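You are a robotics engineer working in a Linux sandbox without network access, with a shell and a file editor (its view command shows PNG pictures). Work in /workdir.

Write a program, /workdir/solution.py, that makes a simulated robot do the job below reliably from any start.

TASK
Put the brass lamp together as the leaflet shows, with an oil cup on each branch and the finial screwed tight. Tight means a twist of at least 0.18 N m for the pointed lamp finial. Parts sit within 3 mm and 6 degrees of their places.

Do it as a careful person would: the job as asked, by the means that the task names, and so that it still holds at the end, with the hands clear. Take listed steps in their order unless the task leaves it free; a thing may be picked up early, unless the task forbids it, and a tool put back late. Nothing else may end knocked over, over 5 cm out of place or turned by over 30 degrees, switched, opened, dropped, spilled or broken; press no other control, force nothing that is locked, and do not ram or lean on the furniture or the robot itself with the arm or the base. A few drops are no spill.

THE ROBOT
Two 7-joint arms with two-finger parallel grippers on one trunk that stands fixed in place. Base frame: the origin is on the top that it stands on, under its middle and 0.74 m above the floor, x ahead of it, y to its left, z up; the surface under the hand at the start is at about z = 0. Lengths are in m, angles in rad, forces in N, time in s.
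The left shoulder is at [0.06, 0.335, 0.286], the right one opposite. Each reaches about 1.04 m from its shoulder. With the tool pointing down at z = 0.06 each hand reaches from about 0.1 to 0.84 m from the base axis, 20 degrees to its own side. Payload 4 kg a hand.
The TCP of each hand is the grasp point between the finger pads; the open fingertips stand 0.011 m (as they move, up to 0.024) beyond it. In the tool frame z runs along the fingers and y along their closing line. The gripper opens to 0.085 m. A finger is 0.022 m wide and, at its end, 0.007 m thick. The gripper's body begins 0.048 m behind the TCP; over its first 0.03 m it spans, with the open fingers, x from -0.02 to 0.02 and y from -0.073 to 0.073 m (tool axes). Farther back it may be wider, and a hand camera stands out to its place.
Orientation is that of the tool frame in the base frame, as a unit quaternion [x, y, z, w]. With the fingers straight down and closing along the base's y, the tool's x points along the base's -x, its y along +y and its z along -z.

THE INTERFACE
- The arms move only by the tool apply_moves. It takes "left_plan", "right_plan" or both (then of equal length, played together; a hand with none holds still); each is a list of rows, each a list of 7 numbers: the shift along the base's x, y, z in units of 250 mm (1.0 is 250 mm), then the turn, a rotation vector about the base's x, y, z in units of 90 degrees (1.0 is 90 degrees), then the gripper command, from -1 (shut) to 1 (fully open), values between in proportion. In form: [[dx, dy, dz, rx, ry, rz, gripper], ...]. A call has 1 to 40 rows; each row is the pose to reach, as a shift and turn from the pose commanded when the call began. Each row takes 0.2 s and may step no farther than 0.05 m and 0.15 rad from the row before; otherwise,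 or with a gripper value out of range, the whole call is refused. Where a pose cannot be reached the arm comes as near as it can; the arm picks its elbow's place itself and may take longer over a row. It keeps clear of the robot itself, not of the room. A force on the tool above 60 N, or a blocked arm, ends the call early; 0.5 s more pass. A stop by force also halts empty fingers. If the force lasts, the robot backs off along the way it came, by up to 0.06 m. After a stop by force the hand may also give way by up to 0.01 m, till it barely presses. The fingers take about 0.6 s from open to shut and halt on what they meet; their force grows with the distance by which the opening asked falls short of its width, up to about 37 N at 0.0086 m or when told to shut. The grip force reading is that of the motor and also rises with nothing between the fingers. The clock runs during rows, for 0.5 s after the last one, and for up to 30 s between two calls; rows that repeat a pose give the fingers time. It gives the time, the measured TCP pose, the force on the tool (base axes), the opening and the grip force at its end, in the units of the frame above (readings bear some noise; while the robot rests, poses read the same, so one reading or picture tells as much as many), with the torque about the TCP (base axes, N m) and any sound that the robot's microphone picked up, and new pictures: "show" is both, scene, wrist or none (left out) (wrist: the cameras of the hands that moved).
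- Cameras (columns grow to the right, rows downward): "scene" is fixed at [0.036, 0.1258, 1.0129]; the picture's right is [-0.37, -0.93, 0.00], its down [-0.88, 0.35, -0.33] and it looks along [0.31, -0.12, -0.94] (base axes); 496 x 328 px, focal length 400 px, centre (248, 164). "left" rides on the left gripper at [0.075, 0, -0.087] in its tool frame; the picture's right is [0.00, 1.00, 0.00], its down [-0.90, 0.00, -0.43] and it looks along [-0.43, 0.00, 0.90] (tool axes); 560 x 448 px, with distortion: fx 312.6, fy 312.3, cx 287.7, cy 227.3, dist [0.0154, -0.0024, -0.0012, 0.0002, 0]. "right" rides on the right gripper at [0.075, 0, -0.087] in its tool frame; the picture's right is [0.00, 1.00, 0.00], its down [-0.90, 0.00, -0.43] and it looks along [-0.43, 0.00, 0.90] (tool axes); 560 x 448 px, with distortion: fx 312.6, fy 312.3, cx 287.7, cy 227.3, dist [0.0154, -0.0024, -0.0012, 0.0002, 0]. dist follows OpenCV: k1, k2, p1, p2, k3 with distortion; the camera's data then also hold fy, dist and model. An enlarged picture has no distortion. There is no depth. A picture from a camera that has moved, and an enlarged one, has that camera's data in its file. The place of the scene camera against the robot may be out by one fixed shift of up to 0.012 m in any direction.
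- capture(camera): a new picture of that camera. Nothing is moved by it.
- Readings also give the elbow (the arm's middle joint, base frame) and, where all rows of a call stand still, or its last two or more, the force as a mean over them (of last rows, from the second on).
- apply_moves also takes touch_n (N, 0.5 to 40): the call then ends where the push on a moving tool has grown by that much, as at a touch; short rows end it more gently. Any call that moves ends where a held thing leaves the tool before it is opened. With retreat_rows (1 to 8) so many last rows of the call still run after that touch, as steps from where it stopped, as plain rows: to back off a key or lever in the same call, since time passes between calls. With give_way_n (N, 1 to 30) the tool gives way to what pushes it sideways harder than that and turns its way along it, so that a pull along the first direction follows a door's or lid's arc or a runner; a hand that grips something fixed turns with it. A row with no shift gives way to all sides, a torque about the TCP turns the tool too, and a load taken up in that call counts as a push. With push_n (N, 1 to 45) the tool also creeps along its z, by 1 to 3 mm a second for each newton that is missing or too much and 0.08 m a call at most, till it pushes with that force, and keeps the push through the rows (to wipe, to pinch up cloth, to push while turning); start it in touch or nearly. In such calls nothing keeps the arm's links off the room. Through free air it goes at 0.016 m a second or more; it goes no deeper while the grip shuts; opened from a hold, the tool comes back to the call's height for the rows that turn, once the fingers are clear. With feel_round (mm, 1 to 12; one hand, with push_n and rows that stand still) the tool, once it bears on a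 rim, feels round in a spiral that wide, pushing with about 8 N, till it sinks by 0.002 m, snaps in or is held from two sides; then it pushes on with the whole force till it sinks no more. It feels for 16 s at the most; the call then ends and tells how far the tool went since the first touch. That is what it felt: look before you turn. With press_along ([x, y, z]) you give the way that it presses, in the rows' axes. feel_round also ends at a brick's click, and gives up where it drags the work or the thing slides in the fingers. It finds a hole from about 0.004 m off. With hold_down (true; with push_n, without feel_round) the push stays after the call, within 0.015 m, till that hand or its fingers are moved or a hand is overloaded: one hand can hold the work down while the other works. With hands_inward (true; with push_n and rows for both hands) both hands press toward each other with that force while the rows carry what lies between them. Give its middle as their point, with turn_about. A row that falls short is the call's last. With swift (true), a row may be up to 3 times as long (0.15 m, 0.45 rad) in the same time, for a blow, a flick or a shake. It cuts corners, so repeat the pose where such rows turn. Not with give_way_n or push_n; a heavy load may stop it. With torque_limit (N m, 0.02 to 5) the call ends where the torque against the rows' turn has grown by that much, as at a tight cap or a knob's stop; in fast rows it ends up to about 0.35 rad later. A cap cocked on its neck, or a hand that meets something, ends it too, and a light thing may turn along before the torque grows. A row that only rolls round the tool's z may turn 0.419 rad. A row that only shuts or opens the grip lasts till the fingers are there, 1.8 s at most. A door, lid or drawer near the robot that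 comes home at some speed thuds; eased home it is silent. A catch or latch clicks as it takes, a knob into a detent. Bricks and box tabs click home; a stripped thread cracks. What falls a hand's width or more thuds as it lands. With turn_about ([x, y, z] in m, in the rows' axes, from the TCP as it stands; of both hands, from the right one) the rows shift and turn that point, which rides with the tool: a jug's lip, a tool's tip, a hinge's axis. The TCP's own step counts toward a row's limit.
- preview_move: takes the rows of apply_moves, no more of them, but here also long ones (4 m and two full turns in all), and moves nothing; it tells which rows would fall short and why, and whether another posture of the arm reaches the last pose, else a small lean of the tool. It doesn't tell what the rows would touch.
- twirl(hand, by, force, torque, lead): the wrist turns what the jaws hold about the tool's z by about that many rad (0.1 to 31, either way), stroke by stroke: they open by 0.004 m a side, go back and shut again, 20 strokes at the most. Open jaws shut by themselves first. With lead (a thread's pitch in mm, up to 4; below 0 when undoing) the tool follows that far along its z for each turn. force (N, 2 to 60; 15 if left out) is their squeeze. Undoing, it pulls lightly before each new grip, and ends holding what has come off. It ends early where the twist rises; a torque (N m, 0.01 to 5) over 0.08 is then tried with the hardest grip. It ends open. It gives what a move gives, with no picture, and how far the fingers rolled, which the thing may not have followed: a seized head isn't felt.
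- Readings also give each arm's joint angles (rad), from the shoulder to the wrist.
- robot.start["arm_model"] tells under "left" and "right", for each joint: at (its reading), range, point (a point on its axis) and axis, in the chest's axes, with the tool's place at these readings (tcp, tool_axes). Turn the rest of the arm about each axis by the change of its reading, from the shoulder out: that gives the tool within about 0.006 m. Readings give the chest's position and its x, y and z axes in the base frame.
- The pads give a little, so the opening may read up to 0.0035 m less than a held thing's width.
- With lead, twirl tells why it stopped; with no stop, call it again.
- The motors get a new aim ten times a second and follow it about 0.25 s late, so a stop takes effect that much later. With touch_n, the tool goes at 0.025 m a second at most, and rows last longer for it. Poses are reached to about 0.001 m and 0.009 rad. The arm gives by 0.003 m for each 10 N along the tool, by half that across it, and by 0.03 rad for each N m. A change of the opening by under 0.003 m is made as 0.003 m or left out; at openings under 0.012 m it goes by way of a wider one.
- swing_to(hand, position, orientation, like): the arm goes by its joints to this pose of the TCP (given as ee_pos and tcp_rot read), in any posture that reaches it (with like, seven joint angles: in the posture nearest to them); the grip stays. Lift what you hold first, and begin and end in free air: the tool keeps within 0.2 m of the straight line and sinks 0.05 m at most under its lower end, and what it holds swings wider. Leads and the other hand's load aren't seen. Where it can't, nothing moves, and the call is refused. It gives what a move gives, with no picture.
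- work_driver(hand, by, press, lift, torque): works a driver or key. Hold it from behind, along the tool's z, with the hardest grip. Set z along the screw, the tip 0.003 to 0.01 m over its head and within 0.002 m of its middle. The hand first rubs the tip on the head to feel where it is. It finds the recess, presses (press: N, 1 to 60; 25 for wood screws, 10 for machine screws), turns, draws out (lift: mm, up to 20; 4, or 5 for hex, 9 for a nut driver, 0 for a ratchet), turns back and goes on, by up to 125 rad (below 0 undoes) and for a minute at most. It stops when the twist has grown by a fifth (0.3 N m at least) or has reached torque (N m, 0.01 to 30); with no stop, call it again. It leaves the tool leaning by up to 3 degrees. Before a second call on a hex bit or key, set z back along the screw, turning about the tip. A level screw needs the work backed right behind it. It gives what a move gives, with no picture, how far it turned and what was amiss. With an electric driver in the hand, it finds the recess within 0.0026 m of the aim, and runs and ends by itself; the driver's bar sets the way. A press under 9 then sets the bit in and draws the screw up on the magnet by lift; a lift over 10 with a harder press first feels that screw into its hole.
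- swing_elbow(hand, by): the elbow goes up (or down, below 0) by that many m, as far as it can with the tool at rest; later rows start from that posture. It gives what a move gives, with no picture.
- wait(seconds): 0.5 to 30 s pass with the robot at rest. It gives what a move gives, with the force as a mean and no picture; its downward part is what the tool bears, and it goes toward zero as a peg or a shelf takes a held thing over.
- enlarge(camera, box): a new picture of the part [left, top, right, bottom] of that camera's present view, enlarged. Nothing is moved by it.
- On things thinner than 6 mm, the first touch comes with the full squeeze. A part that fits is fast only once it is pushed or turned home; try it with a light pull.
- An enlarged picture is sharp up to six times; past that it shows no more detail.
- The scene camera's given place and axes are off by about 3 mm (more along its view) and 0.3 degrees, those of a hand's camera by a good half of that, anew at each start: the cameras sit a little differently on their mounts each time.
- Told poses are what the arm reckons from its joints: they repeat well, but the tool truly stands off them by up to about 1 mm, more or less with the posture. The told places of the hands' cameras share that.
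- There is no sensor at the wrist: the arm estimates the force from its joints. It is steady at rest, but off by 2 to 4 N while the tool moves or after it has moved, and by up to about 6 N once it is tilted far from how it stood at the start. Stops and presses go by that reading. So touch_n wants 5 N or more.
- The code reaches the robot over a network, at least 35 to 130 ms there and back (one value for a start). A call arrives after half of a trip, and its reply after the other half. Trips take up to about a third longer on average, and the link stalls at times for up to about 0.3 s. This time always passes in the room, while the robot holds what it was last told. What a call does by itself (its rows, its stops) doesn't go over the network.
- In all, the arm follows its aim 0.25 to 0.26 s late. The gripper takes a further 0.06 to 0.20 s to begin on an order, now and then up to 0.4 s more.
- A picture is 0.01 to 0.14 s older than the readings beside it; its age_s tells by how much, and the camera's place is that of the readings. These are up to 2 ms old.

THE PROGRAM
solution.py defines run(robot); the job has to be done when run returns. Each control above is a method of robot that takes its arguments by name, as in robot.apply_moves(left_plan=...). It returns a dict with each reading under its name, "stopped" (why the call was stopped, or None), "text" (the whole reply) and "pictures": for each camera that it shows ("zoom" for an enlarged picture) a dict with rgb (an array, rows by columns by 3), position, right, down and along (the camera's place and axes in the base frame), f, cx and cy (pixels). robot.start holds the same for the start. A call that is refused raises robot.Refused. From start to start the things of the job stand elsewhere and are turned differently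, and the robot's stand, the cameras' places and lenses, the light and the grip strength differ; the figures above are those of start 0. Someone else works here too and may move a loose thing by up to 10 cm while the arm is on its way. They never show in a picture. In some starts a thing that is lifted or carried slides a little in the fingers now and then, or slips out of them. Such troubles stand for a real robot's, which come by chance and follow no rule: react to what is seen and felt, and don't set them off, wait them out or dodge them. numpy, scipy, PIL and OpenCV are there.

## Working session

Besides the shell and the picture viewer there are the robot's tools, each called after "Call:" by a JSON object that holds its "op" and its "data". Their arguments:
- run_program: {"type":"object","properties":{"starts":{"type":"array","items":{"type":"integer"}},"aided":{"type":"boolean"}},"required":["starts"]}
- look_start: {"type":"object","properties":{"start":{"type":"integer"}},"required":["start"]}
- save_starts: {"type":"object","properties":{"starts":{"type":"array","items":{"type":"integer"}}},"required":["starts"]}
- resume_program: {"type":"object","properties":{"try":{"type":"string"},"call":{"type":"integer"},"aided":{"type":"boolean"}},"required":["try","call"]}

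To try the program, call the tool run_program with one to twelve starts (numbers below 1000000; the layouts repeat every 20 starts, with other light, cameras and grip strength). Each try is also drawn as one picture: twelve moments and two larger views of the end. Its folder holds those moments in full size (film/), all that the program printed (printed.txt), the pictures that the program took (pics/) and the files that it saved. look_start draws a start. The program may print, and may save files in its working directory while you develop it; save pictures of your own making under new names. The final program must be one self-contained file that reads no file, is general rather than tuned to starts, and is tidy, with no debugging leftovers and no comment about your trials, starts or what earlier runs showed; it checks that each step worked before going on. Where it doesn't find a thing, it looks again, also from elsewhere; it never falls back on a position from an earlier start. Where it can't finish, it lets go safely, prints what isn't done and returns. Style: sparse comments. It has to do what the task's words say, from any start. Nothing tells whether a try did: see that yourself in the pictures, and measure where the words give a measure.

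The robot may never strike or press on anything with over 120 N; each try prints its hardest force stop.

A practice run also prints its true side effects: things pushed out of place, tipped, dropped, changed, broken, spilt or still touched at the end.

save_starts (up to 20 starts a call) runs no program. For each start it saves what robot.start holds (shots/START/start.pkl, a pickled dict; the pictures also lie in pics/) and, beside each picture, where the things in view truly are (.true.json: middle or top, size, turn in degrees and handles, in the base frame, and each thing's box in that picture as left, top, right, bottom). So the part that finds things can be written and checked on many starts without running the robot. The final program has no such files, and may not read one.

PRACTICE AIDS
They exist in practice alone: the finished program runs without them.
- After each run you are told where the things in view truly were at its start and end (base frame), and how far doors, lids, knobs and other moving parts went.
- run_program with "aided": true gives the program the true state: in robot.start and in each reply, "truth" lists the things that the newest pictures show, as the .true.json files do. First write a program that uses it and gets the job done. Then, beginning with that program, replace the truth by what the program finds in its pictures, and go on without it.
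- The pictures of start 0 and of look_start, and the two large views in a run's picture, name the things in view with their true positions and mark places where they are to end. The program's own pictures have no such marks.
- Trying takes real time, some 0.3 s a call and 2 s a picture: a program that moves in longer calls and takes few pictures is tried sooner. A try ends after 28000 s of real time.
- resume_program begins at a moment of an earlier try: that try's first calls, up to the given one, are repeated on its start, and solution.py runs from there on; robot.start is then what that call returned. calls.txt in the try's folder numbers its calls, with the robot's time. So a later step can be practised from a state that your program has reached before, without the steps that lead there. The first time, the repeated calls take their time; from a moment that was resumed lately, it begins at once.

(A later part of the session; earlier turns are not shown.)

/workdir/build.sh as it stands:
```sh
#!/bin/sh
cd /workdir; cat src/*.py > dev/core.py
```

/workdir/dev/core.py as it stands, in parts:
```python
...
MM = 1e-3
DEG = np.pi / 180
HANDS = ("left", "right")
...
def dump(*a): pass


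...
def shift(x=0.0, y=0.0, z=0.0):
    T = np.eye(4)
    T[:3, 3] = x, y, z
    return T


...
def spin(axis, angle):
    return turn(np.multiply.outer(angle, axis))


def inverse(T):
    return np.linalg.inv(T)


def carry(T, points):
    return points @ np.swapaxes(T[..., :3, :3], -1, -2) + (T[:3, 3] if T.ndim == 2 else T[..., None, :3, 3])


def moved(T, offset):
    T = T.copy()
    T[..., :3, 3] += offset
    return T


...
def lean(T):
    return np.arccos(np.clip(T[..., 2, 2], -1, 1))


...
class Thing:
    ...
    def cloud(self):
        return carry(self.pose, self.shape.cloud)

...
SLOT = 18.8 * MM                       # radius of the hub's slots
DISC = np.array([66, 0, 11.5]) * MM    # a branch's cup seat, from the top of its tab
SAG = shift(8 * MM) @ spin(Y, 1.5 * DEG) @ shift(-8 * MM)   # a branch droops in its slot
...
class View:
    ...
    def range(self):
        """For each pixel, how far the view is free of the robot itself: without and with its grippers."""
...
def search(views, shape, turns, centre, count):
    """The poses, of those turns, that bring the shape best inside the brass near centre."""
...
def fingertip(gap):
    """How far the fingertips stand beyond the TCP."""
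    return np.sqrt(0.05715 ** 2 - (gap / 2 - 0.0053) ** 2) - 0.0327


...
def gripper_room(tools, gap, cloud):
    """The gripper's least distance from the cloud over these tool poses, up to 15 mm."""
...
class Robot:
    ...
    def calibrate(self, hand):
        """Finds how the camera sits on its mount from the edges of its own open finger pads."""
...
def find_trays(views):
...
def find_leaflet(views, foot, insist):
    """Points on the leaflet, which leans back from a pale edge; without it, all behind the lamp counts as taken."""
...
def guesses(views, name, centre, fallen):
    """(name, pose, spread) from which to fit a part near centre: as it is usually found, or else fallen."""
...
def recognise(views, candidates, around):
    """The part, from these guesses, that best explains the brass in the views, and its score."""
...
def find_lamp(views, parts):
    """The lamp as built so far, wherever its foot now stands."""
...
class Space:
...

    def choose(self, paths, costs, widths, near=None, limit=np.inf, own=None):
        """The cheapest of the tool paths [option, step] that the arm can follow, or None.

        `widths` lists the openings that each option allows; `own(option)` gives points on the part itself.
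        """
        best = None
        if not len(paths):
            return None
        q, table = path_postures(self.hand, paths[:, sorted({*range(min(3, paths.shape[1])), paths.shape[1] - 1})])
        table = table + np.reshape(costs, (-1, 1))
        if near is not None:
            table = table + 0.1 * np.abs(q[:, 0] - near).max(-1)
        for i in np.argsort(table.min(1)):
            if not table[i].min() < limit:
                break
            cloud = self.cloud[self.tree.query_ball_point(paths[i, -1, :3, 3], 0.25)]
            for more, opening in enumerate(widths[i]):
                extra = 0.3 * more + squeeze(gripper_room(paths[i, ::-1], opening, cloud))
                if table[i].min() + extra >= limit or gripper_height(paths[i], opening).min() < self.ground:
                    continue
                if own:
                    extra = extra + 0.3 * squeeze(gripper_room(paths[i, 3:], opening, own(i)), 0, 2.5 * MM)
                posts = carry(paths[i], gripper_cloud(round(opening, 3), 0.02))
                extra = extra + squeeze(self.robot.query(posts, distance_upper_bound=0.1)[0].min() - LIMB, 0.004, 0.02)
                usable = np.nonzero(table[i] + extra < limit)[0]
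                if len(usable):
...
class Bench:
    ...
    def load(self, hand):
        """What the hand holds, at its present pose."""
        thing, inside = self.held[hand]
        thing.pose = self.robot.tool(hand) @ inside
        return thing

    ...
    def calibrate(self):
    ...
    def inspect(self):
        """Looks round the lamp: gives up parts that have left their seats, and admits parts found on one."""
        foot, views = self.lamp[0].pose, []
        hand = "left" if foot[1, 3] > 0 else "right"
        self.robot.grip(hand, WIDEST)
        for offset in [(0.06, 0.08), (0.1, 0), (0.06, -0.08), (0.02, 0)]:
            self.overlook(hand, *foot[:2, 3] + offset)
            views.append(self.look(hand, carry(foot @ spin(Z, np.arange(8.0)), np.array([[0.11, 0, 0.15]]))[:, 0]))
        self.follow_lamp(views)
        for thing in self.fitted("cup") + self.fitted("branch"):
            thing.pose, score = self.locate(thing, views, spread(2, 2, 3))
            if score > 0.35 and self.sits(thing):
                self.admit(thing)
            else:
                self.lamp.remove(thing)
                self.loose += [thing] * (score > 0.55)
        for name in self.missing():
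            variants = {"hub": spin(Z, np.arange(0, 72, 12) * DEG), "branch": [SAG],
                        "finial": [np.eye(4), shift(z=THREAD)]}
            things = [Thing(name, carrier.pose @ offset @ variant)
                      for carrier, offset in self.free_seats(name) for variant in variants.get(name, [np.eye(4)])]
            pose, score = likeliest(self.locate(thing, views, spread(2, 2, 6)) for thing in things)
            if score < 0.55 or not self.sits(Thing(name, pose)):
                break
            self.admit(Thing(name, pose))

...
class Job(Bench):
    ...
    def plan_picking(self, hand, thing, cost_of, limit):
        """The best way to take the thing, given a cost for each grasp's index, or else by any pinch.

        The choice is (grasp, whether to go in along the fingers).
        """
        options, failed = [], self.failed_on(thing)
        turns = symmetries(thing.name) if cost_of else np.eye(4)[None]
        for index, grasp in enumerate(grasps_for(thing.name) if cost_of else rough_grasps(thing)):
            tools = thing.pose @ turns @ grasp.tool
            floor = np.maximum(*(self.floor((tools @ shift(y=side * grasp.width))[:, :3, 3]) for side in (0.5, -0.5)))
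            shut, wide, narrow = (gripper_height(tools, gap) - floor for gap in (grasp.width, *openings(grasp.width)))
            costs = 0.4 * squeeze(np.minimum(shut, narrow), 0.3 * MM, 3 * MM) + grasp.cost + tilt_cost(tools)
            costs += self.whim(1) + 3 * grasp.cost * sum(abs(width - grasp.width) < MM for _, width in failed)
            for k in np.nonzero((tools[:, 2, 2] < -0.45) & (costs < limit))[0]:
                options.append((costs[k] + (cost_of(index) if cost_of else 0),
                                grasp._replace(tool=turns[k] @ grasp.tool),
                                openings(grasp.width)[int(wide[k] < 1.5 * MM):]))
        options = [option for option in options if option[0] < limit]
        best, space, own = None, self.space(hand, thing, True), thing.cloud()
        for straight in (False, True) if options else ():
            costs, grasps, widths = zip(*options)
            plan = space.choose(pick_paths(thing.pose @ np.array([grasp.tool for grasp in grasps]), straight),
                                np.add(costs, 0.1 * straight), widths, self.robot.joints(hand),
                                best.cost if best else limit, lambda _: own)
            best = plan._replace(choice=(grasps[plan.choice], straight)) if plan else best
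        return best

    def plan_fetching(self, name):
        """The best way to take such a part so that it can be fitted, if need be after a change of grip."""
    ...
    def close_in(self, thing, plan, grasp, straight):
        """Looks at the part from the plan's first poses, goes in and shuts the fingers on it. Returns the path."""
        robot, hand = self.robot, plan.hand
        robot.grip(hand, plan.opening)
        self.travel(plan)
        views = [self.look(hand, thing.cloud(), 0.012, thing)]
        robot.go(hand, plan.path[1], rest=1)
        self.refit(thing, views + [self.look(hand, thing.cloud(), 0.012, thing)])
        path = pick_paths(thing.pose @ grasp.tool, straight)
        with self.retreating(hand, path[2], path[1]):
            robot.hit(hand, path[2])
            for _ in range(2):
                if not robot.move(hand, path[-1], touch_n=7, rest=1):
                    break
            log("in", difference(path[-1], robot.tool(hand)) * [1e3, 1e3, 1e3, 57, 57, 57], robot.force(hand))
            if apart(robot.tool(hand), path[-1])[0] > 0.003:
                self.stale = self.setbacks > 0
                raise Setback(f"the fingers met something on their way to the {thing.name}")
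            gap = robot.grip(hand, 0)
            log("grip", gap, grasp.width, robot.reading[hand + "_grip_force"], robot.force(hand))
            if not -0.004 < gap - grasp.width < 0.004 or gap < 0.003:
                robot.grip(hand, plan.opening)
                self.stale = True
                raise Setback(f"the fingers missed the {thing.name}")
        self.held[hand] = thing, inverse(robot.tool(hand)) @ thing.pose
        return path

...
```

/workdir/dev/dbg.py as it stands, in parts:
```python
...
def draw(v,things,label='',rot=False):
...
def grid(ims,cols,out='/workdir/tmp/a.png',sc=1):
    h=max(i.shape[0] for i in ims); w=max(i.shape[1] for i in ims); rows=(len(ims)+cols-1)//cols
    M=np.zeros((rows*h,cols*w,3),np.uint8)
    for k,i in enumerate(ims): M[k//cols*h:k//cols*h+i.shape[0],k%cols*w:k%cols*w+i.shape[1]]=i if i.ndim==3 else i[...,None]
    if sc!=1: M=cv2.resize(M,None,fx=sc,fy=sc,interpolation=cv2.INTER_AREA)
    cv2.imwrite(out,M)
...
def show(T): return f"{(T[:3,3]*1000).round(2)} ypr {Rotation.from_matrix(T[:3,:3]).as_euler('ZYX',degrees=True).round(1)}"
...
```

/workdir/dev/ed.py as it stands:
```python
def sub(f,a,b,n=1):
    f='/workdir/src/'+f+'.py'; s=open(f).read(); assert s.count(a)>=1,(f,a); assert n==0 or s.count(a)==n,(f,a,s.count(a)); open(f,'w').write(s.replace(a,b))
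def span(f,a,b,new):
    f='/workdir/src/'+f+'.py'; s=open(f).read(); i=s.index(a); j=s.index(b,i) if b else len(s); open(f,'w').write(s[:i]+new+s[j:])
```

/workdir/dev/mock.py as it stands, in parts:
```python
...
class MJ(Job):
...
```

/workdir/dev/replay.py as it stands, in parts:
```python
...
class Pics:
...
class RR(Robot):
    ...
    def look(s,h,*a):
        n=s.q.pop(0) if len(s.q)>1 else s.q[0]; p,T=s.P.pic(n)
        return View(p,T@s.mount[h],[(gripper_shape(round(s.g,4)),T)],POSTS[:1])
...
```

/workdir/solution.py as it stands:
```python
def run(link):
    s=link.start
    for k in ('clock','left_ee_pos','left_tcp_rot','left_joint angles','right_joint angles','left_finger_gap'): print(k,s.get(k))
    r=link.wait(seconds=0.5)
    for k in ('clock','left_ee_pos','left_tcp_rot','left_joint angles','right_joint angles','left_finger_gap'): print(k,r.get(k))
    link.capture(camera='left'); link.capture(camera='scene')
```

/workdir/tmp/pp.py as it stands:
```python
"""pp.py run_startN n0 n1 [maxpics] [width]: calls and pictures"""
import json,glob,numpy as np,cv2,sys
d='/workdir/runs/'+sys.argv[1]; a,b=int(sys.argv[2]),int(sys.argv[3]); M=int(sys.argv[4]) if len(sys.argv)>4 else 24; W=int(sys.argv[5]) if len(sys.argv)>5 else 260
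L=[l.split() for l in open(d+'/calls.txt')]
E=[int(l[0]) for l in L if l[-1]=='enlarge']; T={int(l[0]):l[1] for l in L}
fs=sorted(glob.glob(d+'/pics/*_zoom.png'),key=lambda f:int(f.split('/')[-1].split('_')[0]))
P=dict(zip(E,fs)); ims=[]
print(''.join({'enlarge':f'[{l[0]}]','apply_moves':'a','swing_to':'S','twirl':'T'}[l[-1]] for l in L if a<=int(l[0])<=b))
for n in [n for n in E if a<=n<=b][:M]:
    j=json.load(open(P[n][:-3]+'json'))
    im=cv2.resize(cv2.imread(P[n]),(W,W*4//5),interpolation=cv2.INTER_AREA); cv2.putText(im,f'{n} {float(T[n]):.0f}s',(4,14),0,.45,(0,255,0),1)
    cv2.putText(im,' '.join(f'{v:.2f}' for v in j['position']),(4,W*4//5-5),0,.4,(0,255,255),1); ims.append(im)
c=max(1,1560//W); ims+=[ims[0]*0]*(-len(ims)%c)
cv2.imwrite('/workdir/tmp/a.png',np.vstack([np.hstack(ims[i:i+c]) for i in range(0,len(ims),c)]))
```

```bash
cd /workdir; cp tmp/keep_v5.py solution.py; cat dev/mock.py; cat dev/mk.sh; cat dev/replay.py; ls runs | grep -E 'start(1|21|41)$'; cat runs/02[23]_start*/log.txt | grep -a ' grip ' | head -3
```

```text
"""kinematic stand-in for planner tests: perfect sight, my own crude drop physics"""
import sys,time,traceback; sys.path.insert(0,'/workdir/dev')
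import core,mujoco
from dbg import *
def hulls(name):
    s=SHAPES[name]
    if name=='branch':
        from scipy.sparse import coo_matrix; from scipy.sparse.csgraph import connected_components
        f=s.faces; n=len(s.points); k,l=connected_components(coo_matrix((np.ones(2*len(f)),(np.r_[f[:,0],f[:,1]],np.r_[f[:,1],f[:,2]])),(n,n)),directed=False)
        out=[s.points[l==i] for i in range(k)]; d=out.pop(); return out+[d[d[:,2]<0.0116],d[(d[:,2]>0.0114)&(np.hypot(d[:,0]-.066,d[:,1])<.004)]]
    if name=='foot': return [s.points[s.points[:,2]<0.026],s.points[np.hypot(*s.points[:,:2].T)<0.005]]
    if 'tray' in name:
        x,y,_=s.points.max(0)/MM
        b=[(-x,x,-y,y,-4,4),(-x,5-x,-y,y,0,14),(x-5,x,-y,y,0,14),(-x,x,-y,5-y,0,14),(-x,x,y-5,y,0,14)]+[(16,46.5,-122,122,4,34)]*(name=='branch tray')
        return [box(*k)[0]*MM for k in b]
    return [s.points]
def drop(thing,others,rng,kick=0):
    A=[];G=[];n=0
    def geoms(t,T):
        nonlocal n; o=''
        for h in hulls(t.name):
            n+=1; A.append(f'<mesh name="m{n}" maxhullvert="64" vertex="{" ".join(f"{v:.5f}" for v in carry(T,h).ravel())}"/>'); o+=f'<geom type="mesh" mesh="m{n}"/>'
        return o
    st=''.join(geoms(t,t.pose) for t in others if t is not thing and np.linalg.norm((t.middle()-thing.middle())[:2])<t.shape.radius+0.15); me=geoms(thing,np.eye(4))
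    m=mujoco.MjModel.from_xml_string(f'<mujoco><option timestep="0.001"/><default><geom condim="6" friction="0.6 0.002 0.0004" solref="0.004 1" density="5000"/></default><asset>{"".join(A)}</asset><worldbody><geom type="plane" size="2 2 1"/>{st}<body><freejoint/>{me}</body></worldbody></mujoco>')
    d=mujoco.MjData(m); d.qpos[:3]=thing.pose[:3,3]; d.qpos[3:]=np.roll(Rotation.from_matrix(thing.pose[:3,:3]).as_quat(),1); d.qvel[3:]=rng.normal(0,0.2+kick,3)
    mujoco.mj_step(m,d,2000)
    T=shift(*d.qpos[:3]); T[:3,:3]=Rotation.from_quat(np.roll(d.qpos[3:],-1)).as_matrix(); T[2,3]-=min(carry(T,thing.shape.points)[:,2].min(),0); thing.pose=T; stood(thing)
class MR(Robot):
    def __init__(s): s.q={h:PARKED.copy() for h in HANDS}; s.g={h:WIDEST for h in HANDS}; s.opening=dict(s.g); s.reading=collections.defaultdict(float); s.swings=0; s.width=0
    aim=property(lambda s:{h:s.tool(h) for h in HANDS})
    def tool(s,h): return skeleton(h,s.q[h])[2]
    def joints(s,h): return s.q[h]
    def gap(s,h): return s.g[h]
    def force(s,h): return np.zeros(3)
    def call(s,*a,**k): return 'twist'
    def swing(s,h,q): s.swings+=np.abs(q-s.q[h]).max(); s.q[h]=q
    def move(s,h,*goals,opening=None,**k):
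        if opening is not None: s.opening[h]=s.g[h]=min(opening,WIDEST) if opening else s.width
        for g in goals:
            for T in between(s.tool(h),g,np.linspace(0,1,4)[1:]):
                q=postures(h,T); c=np.abs(q-s.q[h])[:,:3].max(1)+9*(np.abs(q)>LIMIT).any(1)
                if c.min()>5: return None
                s.q[h]=q[c.argmin()]
class MJ(Job):
    def __init__(s,real,rng,slip):
        s.__dict__.update(real.__dict__); s.robot=MR(); s.held={}; s.failures=[]; s.rng=rng; s.slip=slip; s.air=[]; s.setbacks=0; s.stale=False
    def calibrate(s): pass
    def look(s,*a,**k): pass
    def refit(s,*a): pass
    def follow_lamp(s,*a): pass
    def inspect(s): pass
    def locate(s,t,*a): return t.pose,1
    def close_in(s,t,plan,g,st): s.robot.width=g.width; return super().close_in(t,plan,g,st)
    def feel(s,h,*a):
        t=s.load(h)
        if not a and s.rng.random()<s.slip and t.middle()[2]<0.2 and np.linalg.norm((t.middle()-s.lamp[0].middle())[:2])>0.12:
            s.robot.g[h]=0; t.pose=moved(t.pose,-0.04*Z); s.loose.append(t); s.air.append((t,8)); s.check_hold(h)
        return np.zeros(2)
    def lower(s,h,depth,f): s.robot.move(h,moved(s.robot.tool(h),-(depth-0.0015)*Z))
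    def set_down(s,h):
        t=s.load(h); super().set_down(h)
        if s.stale: t.pose=moved(t.pose,0.0101*Z); s.air.append((t,0))
    def survey(s):
        for t,k in s.air: drop(t,s.trays+s.lamp+s.loose,s.rng,k)
        s.air=[]; s.stale=False
        for h in HANDS: s.robot.grip(h,WIDEST); s.overlook(h,*SPOTS[h][0])
def make(seed,slip=0.1):
    rng=np.random.default_rng(seed); s=3+seed%6; job=MJ(state('021',s,175),rng,slip)
    job.loose+=[t for t,_ in state('021',s,175).held.values()]
    tray=[t for t in job.trays if t.name=='branch tray'][0]
    br=[t for t in job.loose if t.name=='branch']; job.loose=[t for t in job.loose if t not in br]
    for t in br:
        while True:
            T=shift(*carry(tray.pose,np.array([rng.uniform(-.11,.11),rng.uniform(-.14,.14),.09]))); T[:3,:3]=Rotation.random(random_state=rng.integers(1e9)).as_matrix()
            t.pose=T@shift(*-t.shape.middle); drop(t,job.trays+job.lamp+job.loose,rng,3)
            if t.middle()[2]<0.05 and np.linalg.norm((t.middle()-job.lamp[0].middle())[:2])>0.09 and t.middle()[0]<0.47: break
        job.loose.append(t)
    return job
if __name__=='__main__':
    for seed in map(int,sys.argv[1:]):
        ev=[]; t0=time.time()
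        def log(*a):
            if a[0]=='SETBACK':
                ev.append('!'+str(a[1])[:34]+'@'+traceback.extract_tb(a[1].__traceback__)[2 if len(traceback.extract_tb(a[1].__traceback__))>2 else -1].name)
                if 'slipped' not in str(a[1]): pickle.dump(job,open(f'/workdir/tmp/mock_{seed}_{sum(e[0]=="!" for e in ev)}.pkl','wb'))
            elif a[0]=='pick': ev.append(f'{a[1][:2]}{a[2][0].upper()}{a[3]:.0f}')
            elif a[0] in('relay','rest'): ev.append(a[0])
        core.log=log
        job=make(seed); job.assemble()
        print(seed,'OK' if job.checked else 'FAIL',f'{time.time()-t0:.0f}s sw{job.robot.swings:.0f}',' '.join(e for e,_ in itertools.groupby(ev)).replace('the ','').replace(' has slipped out of ','~')[:330],flush=True)
#!/bin/sh
# mk.sh from to : mock runs on two cores
cd /workdir; export OMP_NUM_THREADS=1 OPENBLAS_NUM_THREADS=1
seq $1 $2 | xargs -P2 -n2 python dev/mock.py > tmp/m.txt 2>&1
"""replays the pictures of a final run through Job.feel"""
import sys,json,glob; sys.path.insert(0,'/workdir/dev')
import core
from dbg import *
class Pics:
    def __init__(s,run):
        d=f'/workdir/runs/{run}'; s.E=[int(l.split()[0]) for l in open(d+'/calls.txt') if 'enlarge' in l]
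        s.fs=sorted(glob.glob(d+'/pics/*_zoom.png'),key=lambda f:int(f.split('/')[-1].split('_')[0]))
    def pic(s,n):
        f=s.fs[s.E.index(n)]; j=json.load(open(f[:-3]+'json')); T=shift(*j['position']); T[:3,:3]=Rotation.from_matrix(np.c_[j['right'],j['down'],j['along']]).as_matrix()
        return dict(rgb=cv2.imread(f)[:,:,::-1].copy(),**j),T@inverse(LENS)
class RR(Robot):
    def __init__(s,P): s.P=P; s.mount={h:LENS for h in HANDS}; s.g=0.0851; s.n=3; s.q=[]
    def tool(s,h): return s.P.pic(s.n)[1]
    def gap(s,h): return s.g
    def look(s,h,*a):
        n=s.q.pop(0) if len(s.q)>1 else s.q[0]; p,T=s.P.pic(n)
        return View(p,T@s.mount[h],[(gripper_shape(round(s.g,4)),T)],POSTS[:1])
def make(run,hand,foot,hubyaw,branches,lampviews):
    r=RR(Pics(run))
    for h,q in zip(HANDS,([3,4],[5,6])): r.q=q; r.n=q[0]; r.calibrate(h)
    j=Job.__new__(Job); j.robot=r; j.trays=[]; j.loose=[]; j.held={}; j.stale=False
    F=shift(*foot); j.lamp=[Thing('foot',F),Thing('thick stem',F@shift(z=.036)),Thing('hub',F@shift(z=.092)@spin(Z,hubyaw*DEG))]
    j.lamp+=[Thing('branch',F@spin(Z,a*DEG)@shift(SLOT,0,.112)@SAG) for a in branches]
    r.g=0.01; vs=[]
    for n in lampviews: r.q=[n]; vs.append(r.look(hand))
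    j.follow_lamp(vs); return j
def first(j,hand,n):
    r=j.robot; r.n=n; r.q=[n]; v=r.look(hand); T=r.tool(hand); sh=SHAPES['branch']
    c=[fit([v],sh,T@inverse(g.tool),spread(2,4,4),NEAR,(),drift=0) for g in grasps_for('branch') if g.fits]
    p,s=max(c,key=lambda x:(x[1]-.3)*len(v.outline(sh,x[0],())[0])); j.held[hand]=Thing('branch',p),inverse(T)@p; print('first',round(s,2),show(inverse(j.held[hand][1])))
def feel(j,hand,ns,least=0):
    r=j.robot; r.n=ns[0]; r.q=list(ns); j.feel(hand,least)
002_start1
008_start1
015_start1
024_start21
026_start41
[139 172s 238r] grip 0.0316 0.032 31.6 [-0.6 -2.5 -0.1]
[185 227s 278r] grip 0.0576 0.058 31.9 [-0.5 -1.8 -0.8]
[226 292s 339r] grip 0.01 0.01 31.3 [ 1.6 -0.8 -0.3]
```

View /workdir/runs/030_start61/pics/934_zoom.png

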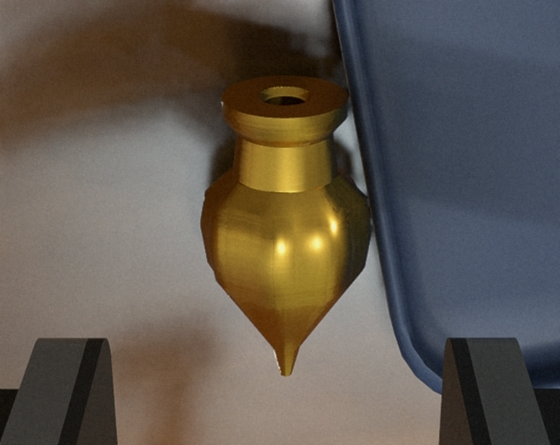

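```bash
cd /workdir; cat runs/024_start21/printed.txt runs/026_start41/printed.txt; python - <<'E'
import glob,re,collections,numpy as np
D=collections.defaultdict(list)
for f in glob.glob('/workdir/runs/02[1-3]_start*/log.txt')+glob.glob('/workdir/runs/028*/log.txt'):
    for l in open(f,errors='ignore'):
        m=re.search(r'\] grip (\S+) (\S+) ',l)
        if m: D[round(float(m[2])*1000,1)].append(round((float(m[1])-float(m[2]))*1000,1))
for k in sorted(D): print(k,len(D[k]),np.percentile(D[k],[0,5,50,95,100]).round(1))
E
tail -3 runs/026_start41/calls.txt; tail -3 runs/024_start21/calls.txt; grep -n twirl runs/026_start41/calls.txt | head -1;  grep -n twirl runs/024_start21/calls.txt | head -1
```

```text
Setback: the fingers missed the branch.
Setback: the left hand fell short of its goal (the held thing left the tool).
Setback: the branch has slipped out of the left hand.
The lamp is together and the finial is tight.
Setback: the fingers missed the branch.
Setback: the left hand fell short of its goal (the held thing left the tool).
Setback: the branch has slipped out of the left hand.
Setback: the left hand fell short of its goal (the held thing left the tool).
Setback: the slim stem has slipped out of the left hand.
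Setback: the finial cannot be fitted with this grip.
Setback: the right arm was stopped on its way (the held thing left the tool).
Setback: the finial has slipped out of the right hand.
Setback: the part has slid in the fingers.
The lamp is together and the finial is tight.
6.0 21 [-6.  -0.4 -0.1  0.1  0.1]
9.4 122 [0.5 0.5 0.6 0.7 0.7]
10.0 32 [-10.   -0.1   0.3   0.4   0.5]
15.9 1 [-0.3 -0.3 -0.3 -0.3 -0.3]
16.0 4 [-0.4 -0.3  0.   0.   0. ]
16.3 1 [-16.3 -16.3 -16.3 -16.3 -16.3]
16.5 1 [-0.9 -0.9 -0.9 -0.9 -0.9]
17.9 1 [0.1 0.1 0.1 0.1 0.1]
21.0 1 [-0.6 -0.6 -0.6 -0.6 -0.6]
22.4 1 [0.4 0.4 0.4 0.4 0.4]
23.8 1 [-1.8 -1.8 -1.8 -1.8 -1.8]
24.0 18 [-1.7 -1.6 -1.2 -1.1 -1.1]
26.2 1 [-15.5 -15.5 -15.5 -15.5 -15.5]
28.5 56 [-0.6 -0.2  0.3  0.4  0.4]
29.2 1 [-0.3 -0.3 -0.3 -0.3 -0.3]
32.0 23 [-0.8 -0.8 -0.4 -0.3 -0.3]
35.5 6 [-0.7 -0.6 -0.4 -0.3 -0.3]
40.4 1 [2. 2. 2. 2. 2.]
41.0 99 [-41.   -1.   -0.5  -0.1   0. ]
58.0 23 [-0.9 -0.9 -0.4 -0.2  0. ]
58.5 1 [-1.2 -1.2 -1.2 -1.2 -1.2]
59.2 19 [-1.3 -0.9 -0.4 -0.3 -0.3]
69.6 1 [4. 4. 4. 4. 4.]
76.1 1 [-34.1 -34.1 -34.1 -34.1 -34.1]
1468 2150.7 s swing_to
1469 2153.0 s swing_to
1470 2155.6 s swing_to
1137 1613.1 s swing_to
1138 1615.6 s swing_to
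1139 1617.9 s swing_to
1431:1431 1963.3 s twirl
1099:1099 1375.9 s twirl
```

```bash
cd /workdir; python tmp/pp.py 024_start21 1030 1095 18; cp tmp/a.png tmp/b.png; python - <<'E'
L=[l.split() for l in open('/workdir/runs/026_start41/calls.txt')]
print(''.join({'enlarge':f'[{l[0]}]','apply_moves':'a','swing_to':'S','twirl':'T'}[l[-1]] for l in L if 1080<=int(l[0])<=1430))
E
```

```text
aaaa[1034]SSSSa[1040]aSSSSa[1047]a[1049]aaaaaaaSS[1059]SSaa[1064][1065]a[1067][1068]a[1070]a[1072][1073]aaaaaa[1080]aaaa[1085][1086]a[1088][1089]aSa[1093]a[1095]
aaaaaaa[1087]SSaa[1092][1093]a[1095][1096]a[1098]a[1100][1101]aa[1104]aaaa[1109][1110]a[1112][1113]SSaSSSSSa[1123]a[1125]aaaaaaaa[1134]SSa[1138]aaaaaaSSSSa[1150]Sa[1153]Sa[1156]Sa[1159]SSa[1163]Sa[1166]aSSSa[1172]Sa[1175]Sa[1178]SSa[1182]SSa[1186]Sa[1189]aSSSa[1195]Sa[1198]Sa[1201]Sa[1204]SSa[1208]SSa[1212]SSa[1216]SSaSSSSa[1225]a[1227]aaaaaaaa[1236]SSSSSSa[1244]aaaaaSSSSaSSa[1258]a[1260]aaaaaaa[1268]SaSSSSSa[1277]Sa[1280]Sa[1283]Sa[1286]SSa[1290]Sa[1293]aSSSa[1299]Sa[1302]Sa[1305]Sa[1308]SSa[1312]Sa[1315]aSSa[1320]Sa[1323]Sa[1326]Sa[1329]SSSa[1334]SSa[1338]Sa[1341]aSa[1345]a[1347]aaaaaaaa[1356]SSSSSa[1363]SSSSSSa[1371]aSSSSSa[1379]a[1381]aaaaaSSS[1390]SSSaa[1396][1397]a[1399][1400]a[1402]a[1404][1405]aaa[1409]aaaa[1414][1415]a[1417][1418]aSa[1422]a[1424]aaaaaa
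```

View /workdir/tmp/b.png

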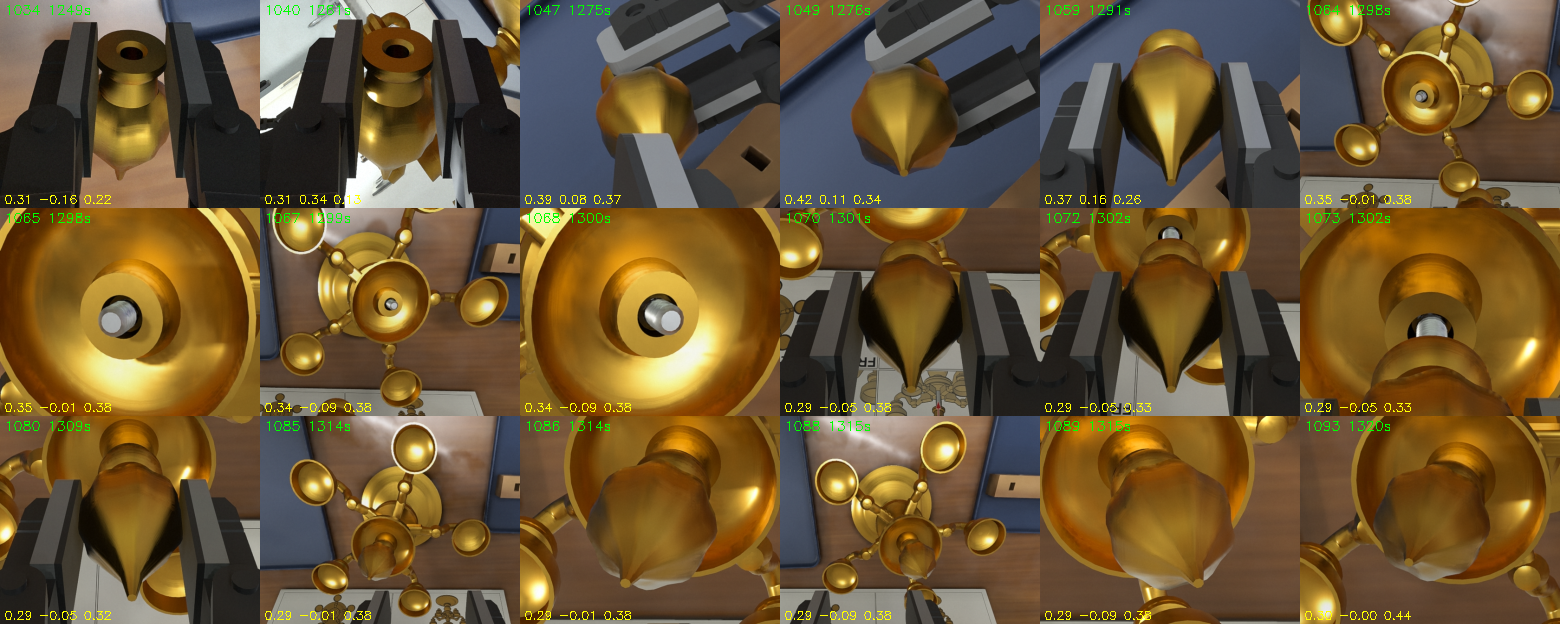

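```bash
cd /workdir; python - <<'E'
import json,glob,numpy as np,cv2
ims=[]
for run,ns in (('024_start21',[1012,1014,1016,1018,1020,1022,1024,1026,1028]),('026_start41',[1123,1125,1134,1138,1225,1227,1236,1244,1258,1260,1268,1345,1347,1356])):
    d='/workdir/runs/'+run
    L=[l.split() for l in open(d+'/calls.txt')]
    E=[int(l[0]) for l in L if l[-1]=='enlarge']
    fs=sorted(glob.glob(d+'/pics/*_zoom.png'),key=lambda f:int(f.split('/')[-1].split('_')[0]))
    P=dict(zip(E,fs))
    if '21' in run: ns=[n for n in E if n<1034][-4:]
    for n in ns:
        j=json.load(open(P[n][:-3]+'json'))
        im=cv2.resize(cv2.imread(P[n]),(260,208),interpolation=cv2.INTER_AREA); cv2.putText(im,f'{run[-2:]} {n}',(4,14),0,.45,(0,255,0),1)
        cv2.putText(im,' '.join(f'{v:.2f}' for v in j['position']),(4,203),0,.4,(0,255,255),1); ims.append(im)
c=6; ims+=[ims[0]*0]*(-len(ims)%c)
cv2.imwrite('/workdir/tmp/a.png',np.vstack([np.hstack(ims[i:i+c]) for i in range(0,len(ims),c)]))
E
```

```text
(no output)
```

View /workdir/tmp/a.png

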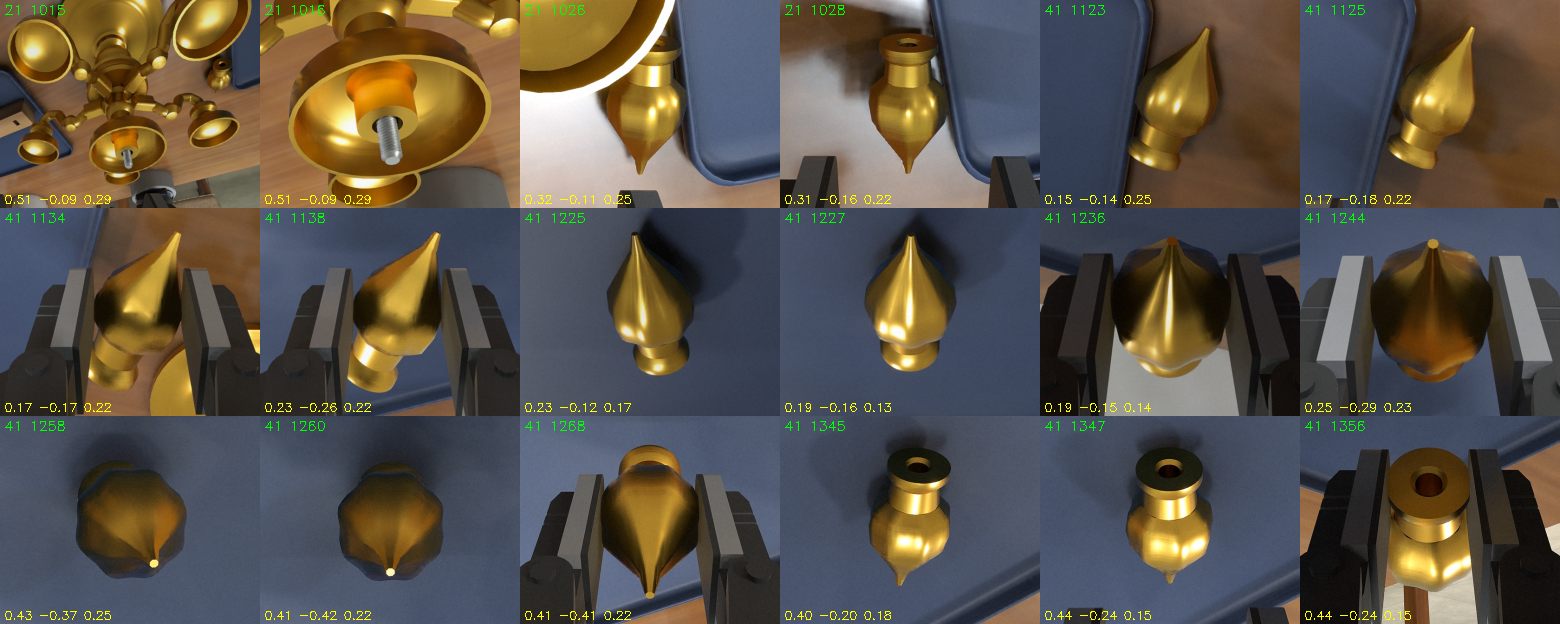

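```bash
cd /workdir; cat > tmp/s61.py <<'E'
import sys; sys.path.insert(0,'/workdir/dev')
from replay import *
run=sys.argv[1]; close=[int(a) for a in sys.argv[2:]]
r=RR(Pics(run))
for h,q in zip(HANDS,([3,4],[5,6])): r.q=q; r.n=q[0]; r.calibrate(h)
E=r.P.E; print(E[:20])
vs=[]
for k,n in enumerate(E[4:16]):
    r.q=[n]; vs.append(r.look('left' if k<6 else 'right'))
trays=find_trays(vs)
for t in trays: print(t.name,show(t.pose))
lamp=find_lamp(vs,[Thing('foot',np.eye(4))]); wall=find_leaflet(vs,lamp[0].pose[:3,3],True)
r.g=0.035; cv=[]
for n in close: r.q=[n]; cv.append(r.look('left'))
f,s=recognise(cv,guesses(cv,'finial',np.array([.242,-.161,.014]),False),trays); print(show(f.pose),s)
grid([draw(v,[tuple(f),tuple(trays[0])]) for v in cv],2,sc=1.3)
pickle.dump(([(t.name,t.pose) for t in trays],lamp[0].pose,wall,f.pose),open(f'tmp/scene_{run}.pkl','wb'))
print('finial to tray',cKDTree(trays[0].cloud()).query(f.cloud())[0].min())
E
python tmp/s61.py 030_start61 878 880; cp tmp/a.png tmp/b.png; python tmp/s61.py 024_start21 1026 1028; python -c "
import cv2,numpy as np
cv2.imwrite('tmp/a.png',np.vstack([cv2.imread('tmp/b.png'),cv2.imread('tmp/a.png')]))"; python - <<'E'
import json
for t in json.load(open('/workdir/shots/1/pics/000_scene.true.json'))['things']:
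    if 'tray' in t['name']: print(t)
E
```

```text
[3, 4, 5, 6, 15, 18, 21, 24, 28, 31, 38, 41, 44, 48, 52, 55, 58, 59, 60, 61]
parts tray [ 333.73 -322.3     0.04] ypr [-0.  0. -0.]
branch tray [315.52 226.56   0.02] ypr [ 0.8  0.  -0. ]
[ 271.49 -167.2    14.99] ypr [-178.4   81.    15.4] 0.3956567157391923
finial to tray 0.0011242386125516186
[3, 4, 5, 6, 16, 19, 22, 25, 29, 32, 39, 42, 45, 49, 53, 56, 59, 60, 61, 62]
parts tray [ 332.63 -320.84    0.04] ypr [ 0.1  0.  -0. ]
branch tray [312.85 226.8    0.03] ypr [ 1.  0. -0.]
[ 267.86 -165.39   19.83] ypr [-28.   81.  162.7] 0.49838400959516904
finial to tray 0.0012769769274801588
```

View /workdir/tmp/a.png

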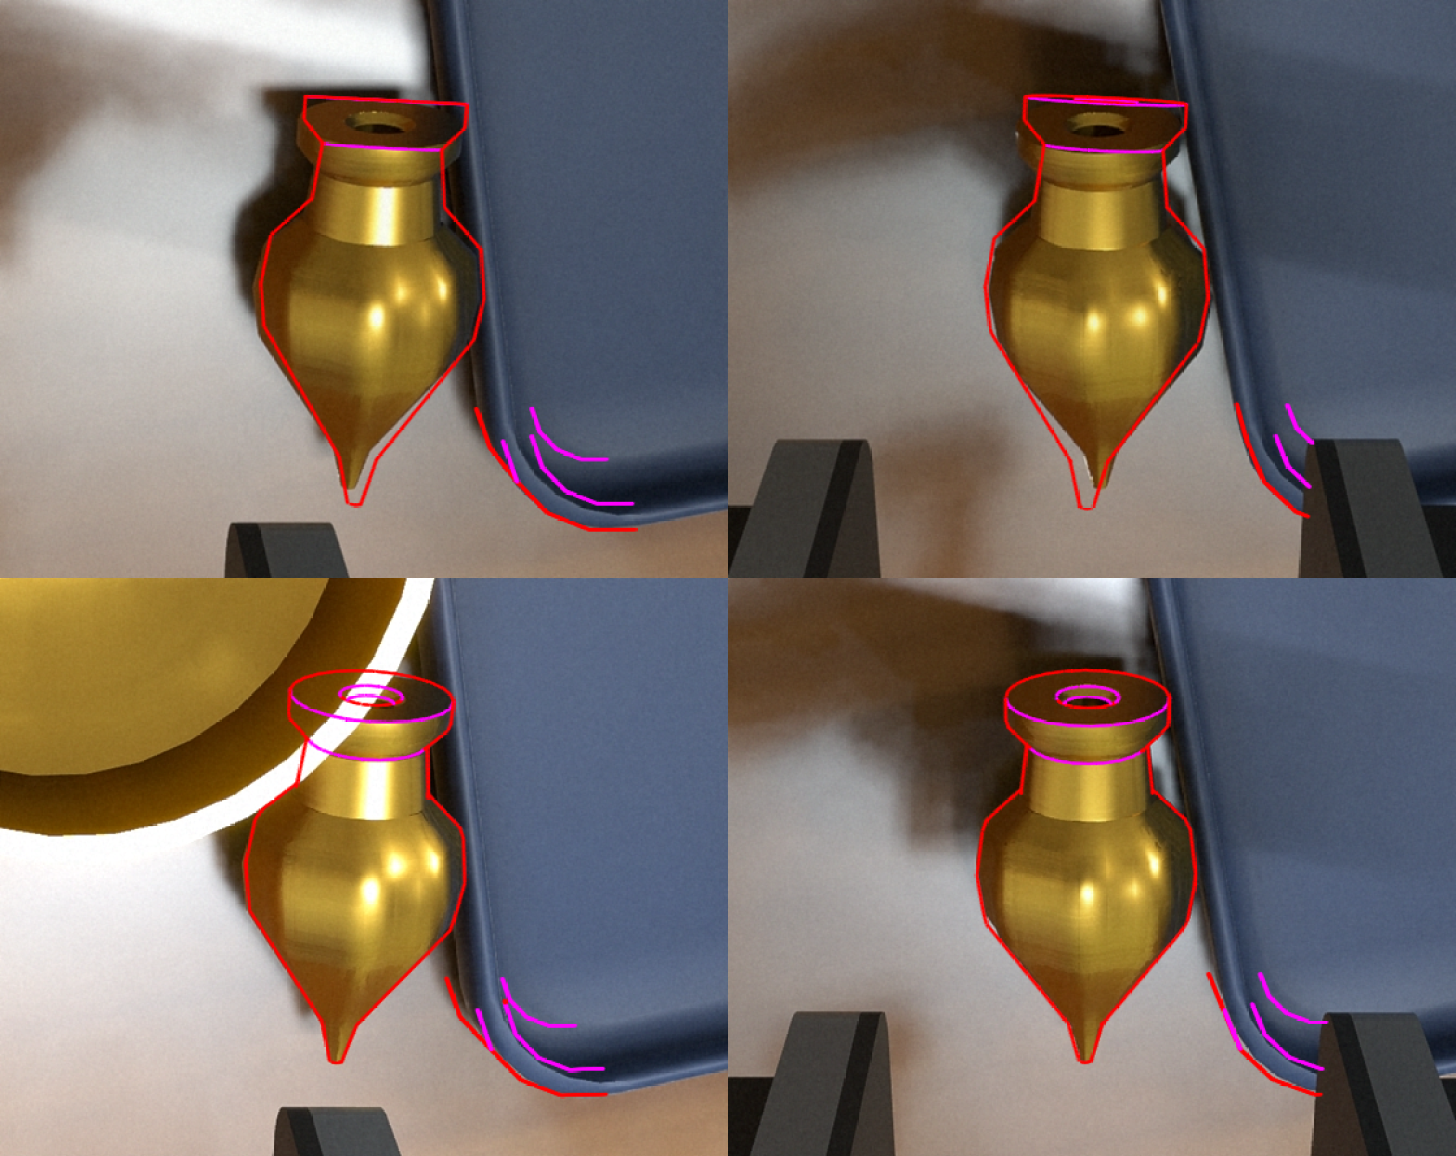

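```bash
cd /workdir; python - <<'E'
import sys; sys.path.insert(0,'dev')
from ed import *
sub('f_plan','''    def choose(self, paths, costs, widths, near=None, limit=np.inf, own=None):
        """The cheapest of the tool paths [option, step] that the arm can follow, or None.

        `widths` lists the openings that each option allows; `own(option)` gives points on the part itself.
        """''','''    def choose(self, paths, costs, widths, near=None, limit=np.inf, own=None, shut=None):
        """The cheapest of the tool paths [option, step] that the arm can follow, or None.

        `widths` lists the openings that each option allows, `shut` the gap to which the fingers then close;
        `own(option)` gives points on the part itself.
        """''')
sub('f_plan','''            for more, opening in enumerate(widths[i]):
''','''            if shut and gripper_room(paths[i, -1], shut[i], cloud) < MM:   # they would pinch a neighbour too
                continue
            for more, opening in enumerate(widths[i]):
''')
sub('h_job','''best.cost if best else limit, lambda _: own)''','''best.cost if best else limit, lambda _: own, [grasp.width for grasp in grasps])''')
sub('h_job','''if not -0.004 < gap - grasp.width < 0.004 or gap < 0.003:''','''if not -0.004 < gap - grasp.width < 0.002 or gap < 0.003:''')
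sub('g_bench','''                self.loose += [thing] * (score > 0.55)
''','''                if score > 0.55:
                    self.loose.append(thing)
''')
E
./build.sh; cat > tmp/p61.py <<'E'
import sys; sys.path.insert(0,'/workdir/dev')
from mock import *
import core
def scene(h,dx=0,dy=0,src='030_start61'):
    trays,foot,wall,_=pickle.load(open(f'tmp/scene_{src}.pkl','rb')); fin=pickle.load(open('tmp/scene_024_start21.pkl','rb'))[3]
    j=Job.__new__(Job); j.trays=[Thing(n,moved(p,[dx*MM,dy*MM,0])) for n,p in trays]; j.wall=wall; j.surveys=1
    F=shift(*foot[:2,3]); parts=[Thing('foot',F),Thing('thick stem',F@shift(z=.036)),Thing('hub',F@shift(z=.092)@spin(Z,h*DEG)),Thing('slim stem',F@shift(z=.112)),Thing('bowl',F@shift(z=.162))]
    for k in range(5):
        B=parts[2].pose@spin(Z,k*72*DEG)@shift(SLOT,0,.02)@SAG
        parts+=[Thing('branch',B),Thing('cup',B@shift(*DISC))]
    j.lamp=parts; j.loose=[Thing('finial',fin)]
    return MJ(j,np.random.default_rng(0),0)
if __name__=='__main__':
  for h in (-114,-132,-150,-168):
    for dy in (-1,0.5,2):
        job=scene(h,0,dy); ev=[]; core.log=lambda *a: ev.append(a[1:3]); t0=time.time()
        try:
            t,p=job.plan_fetching('finial'); g=p.choice[0]; T=p.path[-1]
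            tip=carry(T,np.array([[0,0,fingertip(g.width)]]))[0]
            print(h,dy,ev[-1],round(p.cost,1),'w',round(g.width*1e3,1),'open',round(p.opening*1e3),'tilt',round((np.pi-lean(T))/DEG),'tips',(tip*1e3).round(1),'in part',(carry(inverse(t.pose),tip[None])[0]*1e3).round(1),'y',(inverse(t.pose)@T)[:3,1].round(2),f'{time.time()-t0:.0f}s')
        except Setback as e: print(h,dy,e)
E
OMP_NUM_THREADS=1 python tmp/p61.py
```

```text
-114 -1 ('shift', 'left') 0.6 w 28.3 open 42 tilt 0 tips [ 241.  -160.1   17.4] in part [-1.7 -0.3 27.4] y [0.04 1.   0.08] 8s
-114 0.5 ('shift', 'left') 0.6 w 28.3 open 42 tilt 0 tips [ 241.  -160.1   17.4] in part [-1.7 -0.3 27.4] y [0.04 1.   0.08] 5s
-114 2 ('shift', 'left') 0.6 w 28.3 open 42 tilt 0 tips [ 241.  -160.1   17.4] in part [-1.7 -0.3 27.4] y [0.04 1.   0.08] 5s
-132 -1 ('shift', 'left') 0.9 w 28.3 open 42 tilt 0 tips [ 241.  -160.1   17.4] in part [-1.7 -0.3 27.4] y [0.04 1.   0.08] 10s
-132 0.5 ('shift', 'left') 0.9 w 28.3 open 42 tilt 0 tips [ 241.  -160.1   17.4] in part [-1.7 -0.3 27.4] y [0.04 1.   0.08] 9s
-132 2 ('shift', 'left') 0.8 w 28.3 open 42 tilt 0 tips [ 241.  -160.1   17.4] in part [-1.7 -0.3 27.4] y [0.04 1.   0.08] 8s
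-150 -1 ('shift', 'left') 0.9 w 27.7 open 42 tilt 0 tips [ 247.7 -166.1   25.3] in part [-8.1  4.8 18.6] y [-0.15 -0.07  0.99] 10s
-150 0.5 ('shift', 'left') 0.9 w 27.7 open 42 tilt 0 tips [ 247.7 -166.1   25.3] in part [-8.1  4.8 18.6] y [-0.15 -0.07  0.99] 10s
-150 2 ('shift', 'left') 0.9 w 27.7 open 42 tilt 0 tips [ 247.7 -166.1   25.3] in part [-8.1  4.8 18.6] y [-0.15 -0.07  0.99] 9s
-168 -1 ('shift', 'left') 0.8 w 49.1 open 63 tilt 0 tips [ 245.7 -161.6   11.1] in part [ 5.3  0.1 23.5] y [-0.14  0.19  0.97] 8s
-168 0.5 ('shift', 'left') 0.8 w 49.1 open 63 tilt 0 tips [ 245.7 -161.6   11.1] in part [ 5.3  0.1 23.5] y [-0.14  0.19  0.97] 8s
-168 2 ('shift', 'left') 0.9 w 27.7 open 42 tilt 0 tips [ 247.7 -166.1   25.3] in part [-8.1  4.8 18.6] y [-0.15 -0.07  0.99] 9s
```

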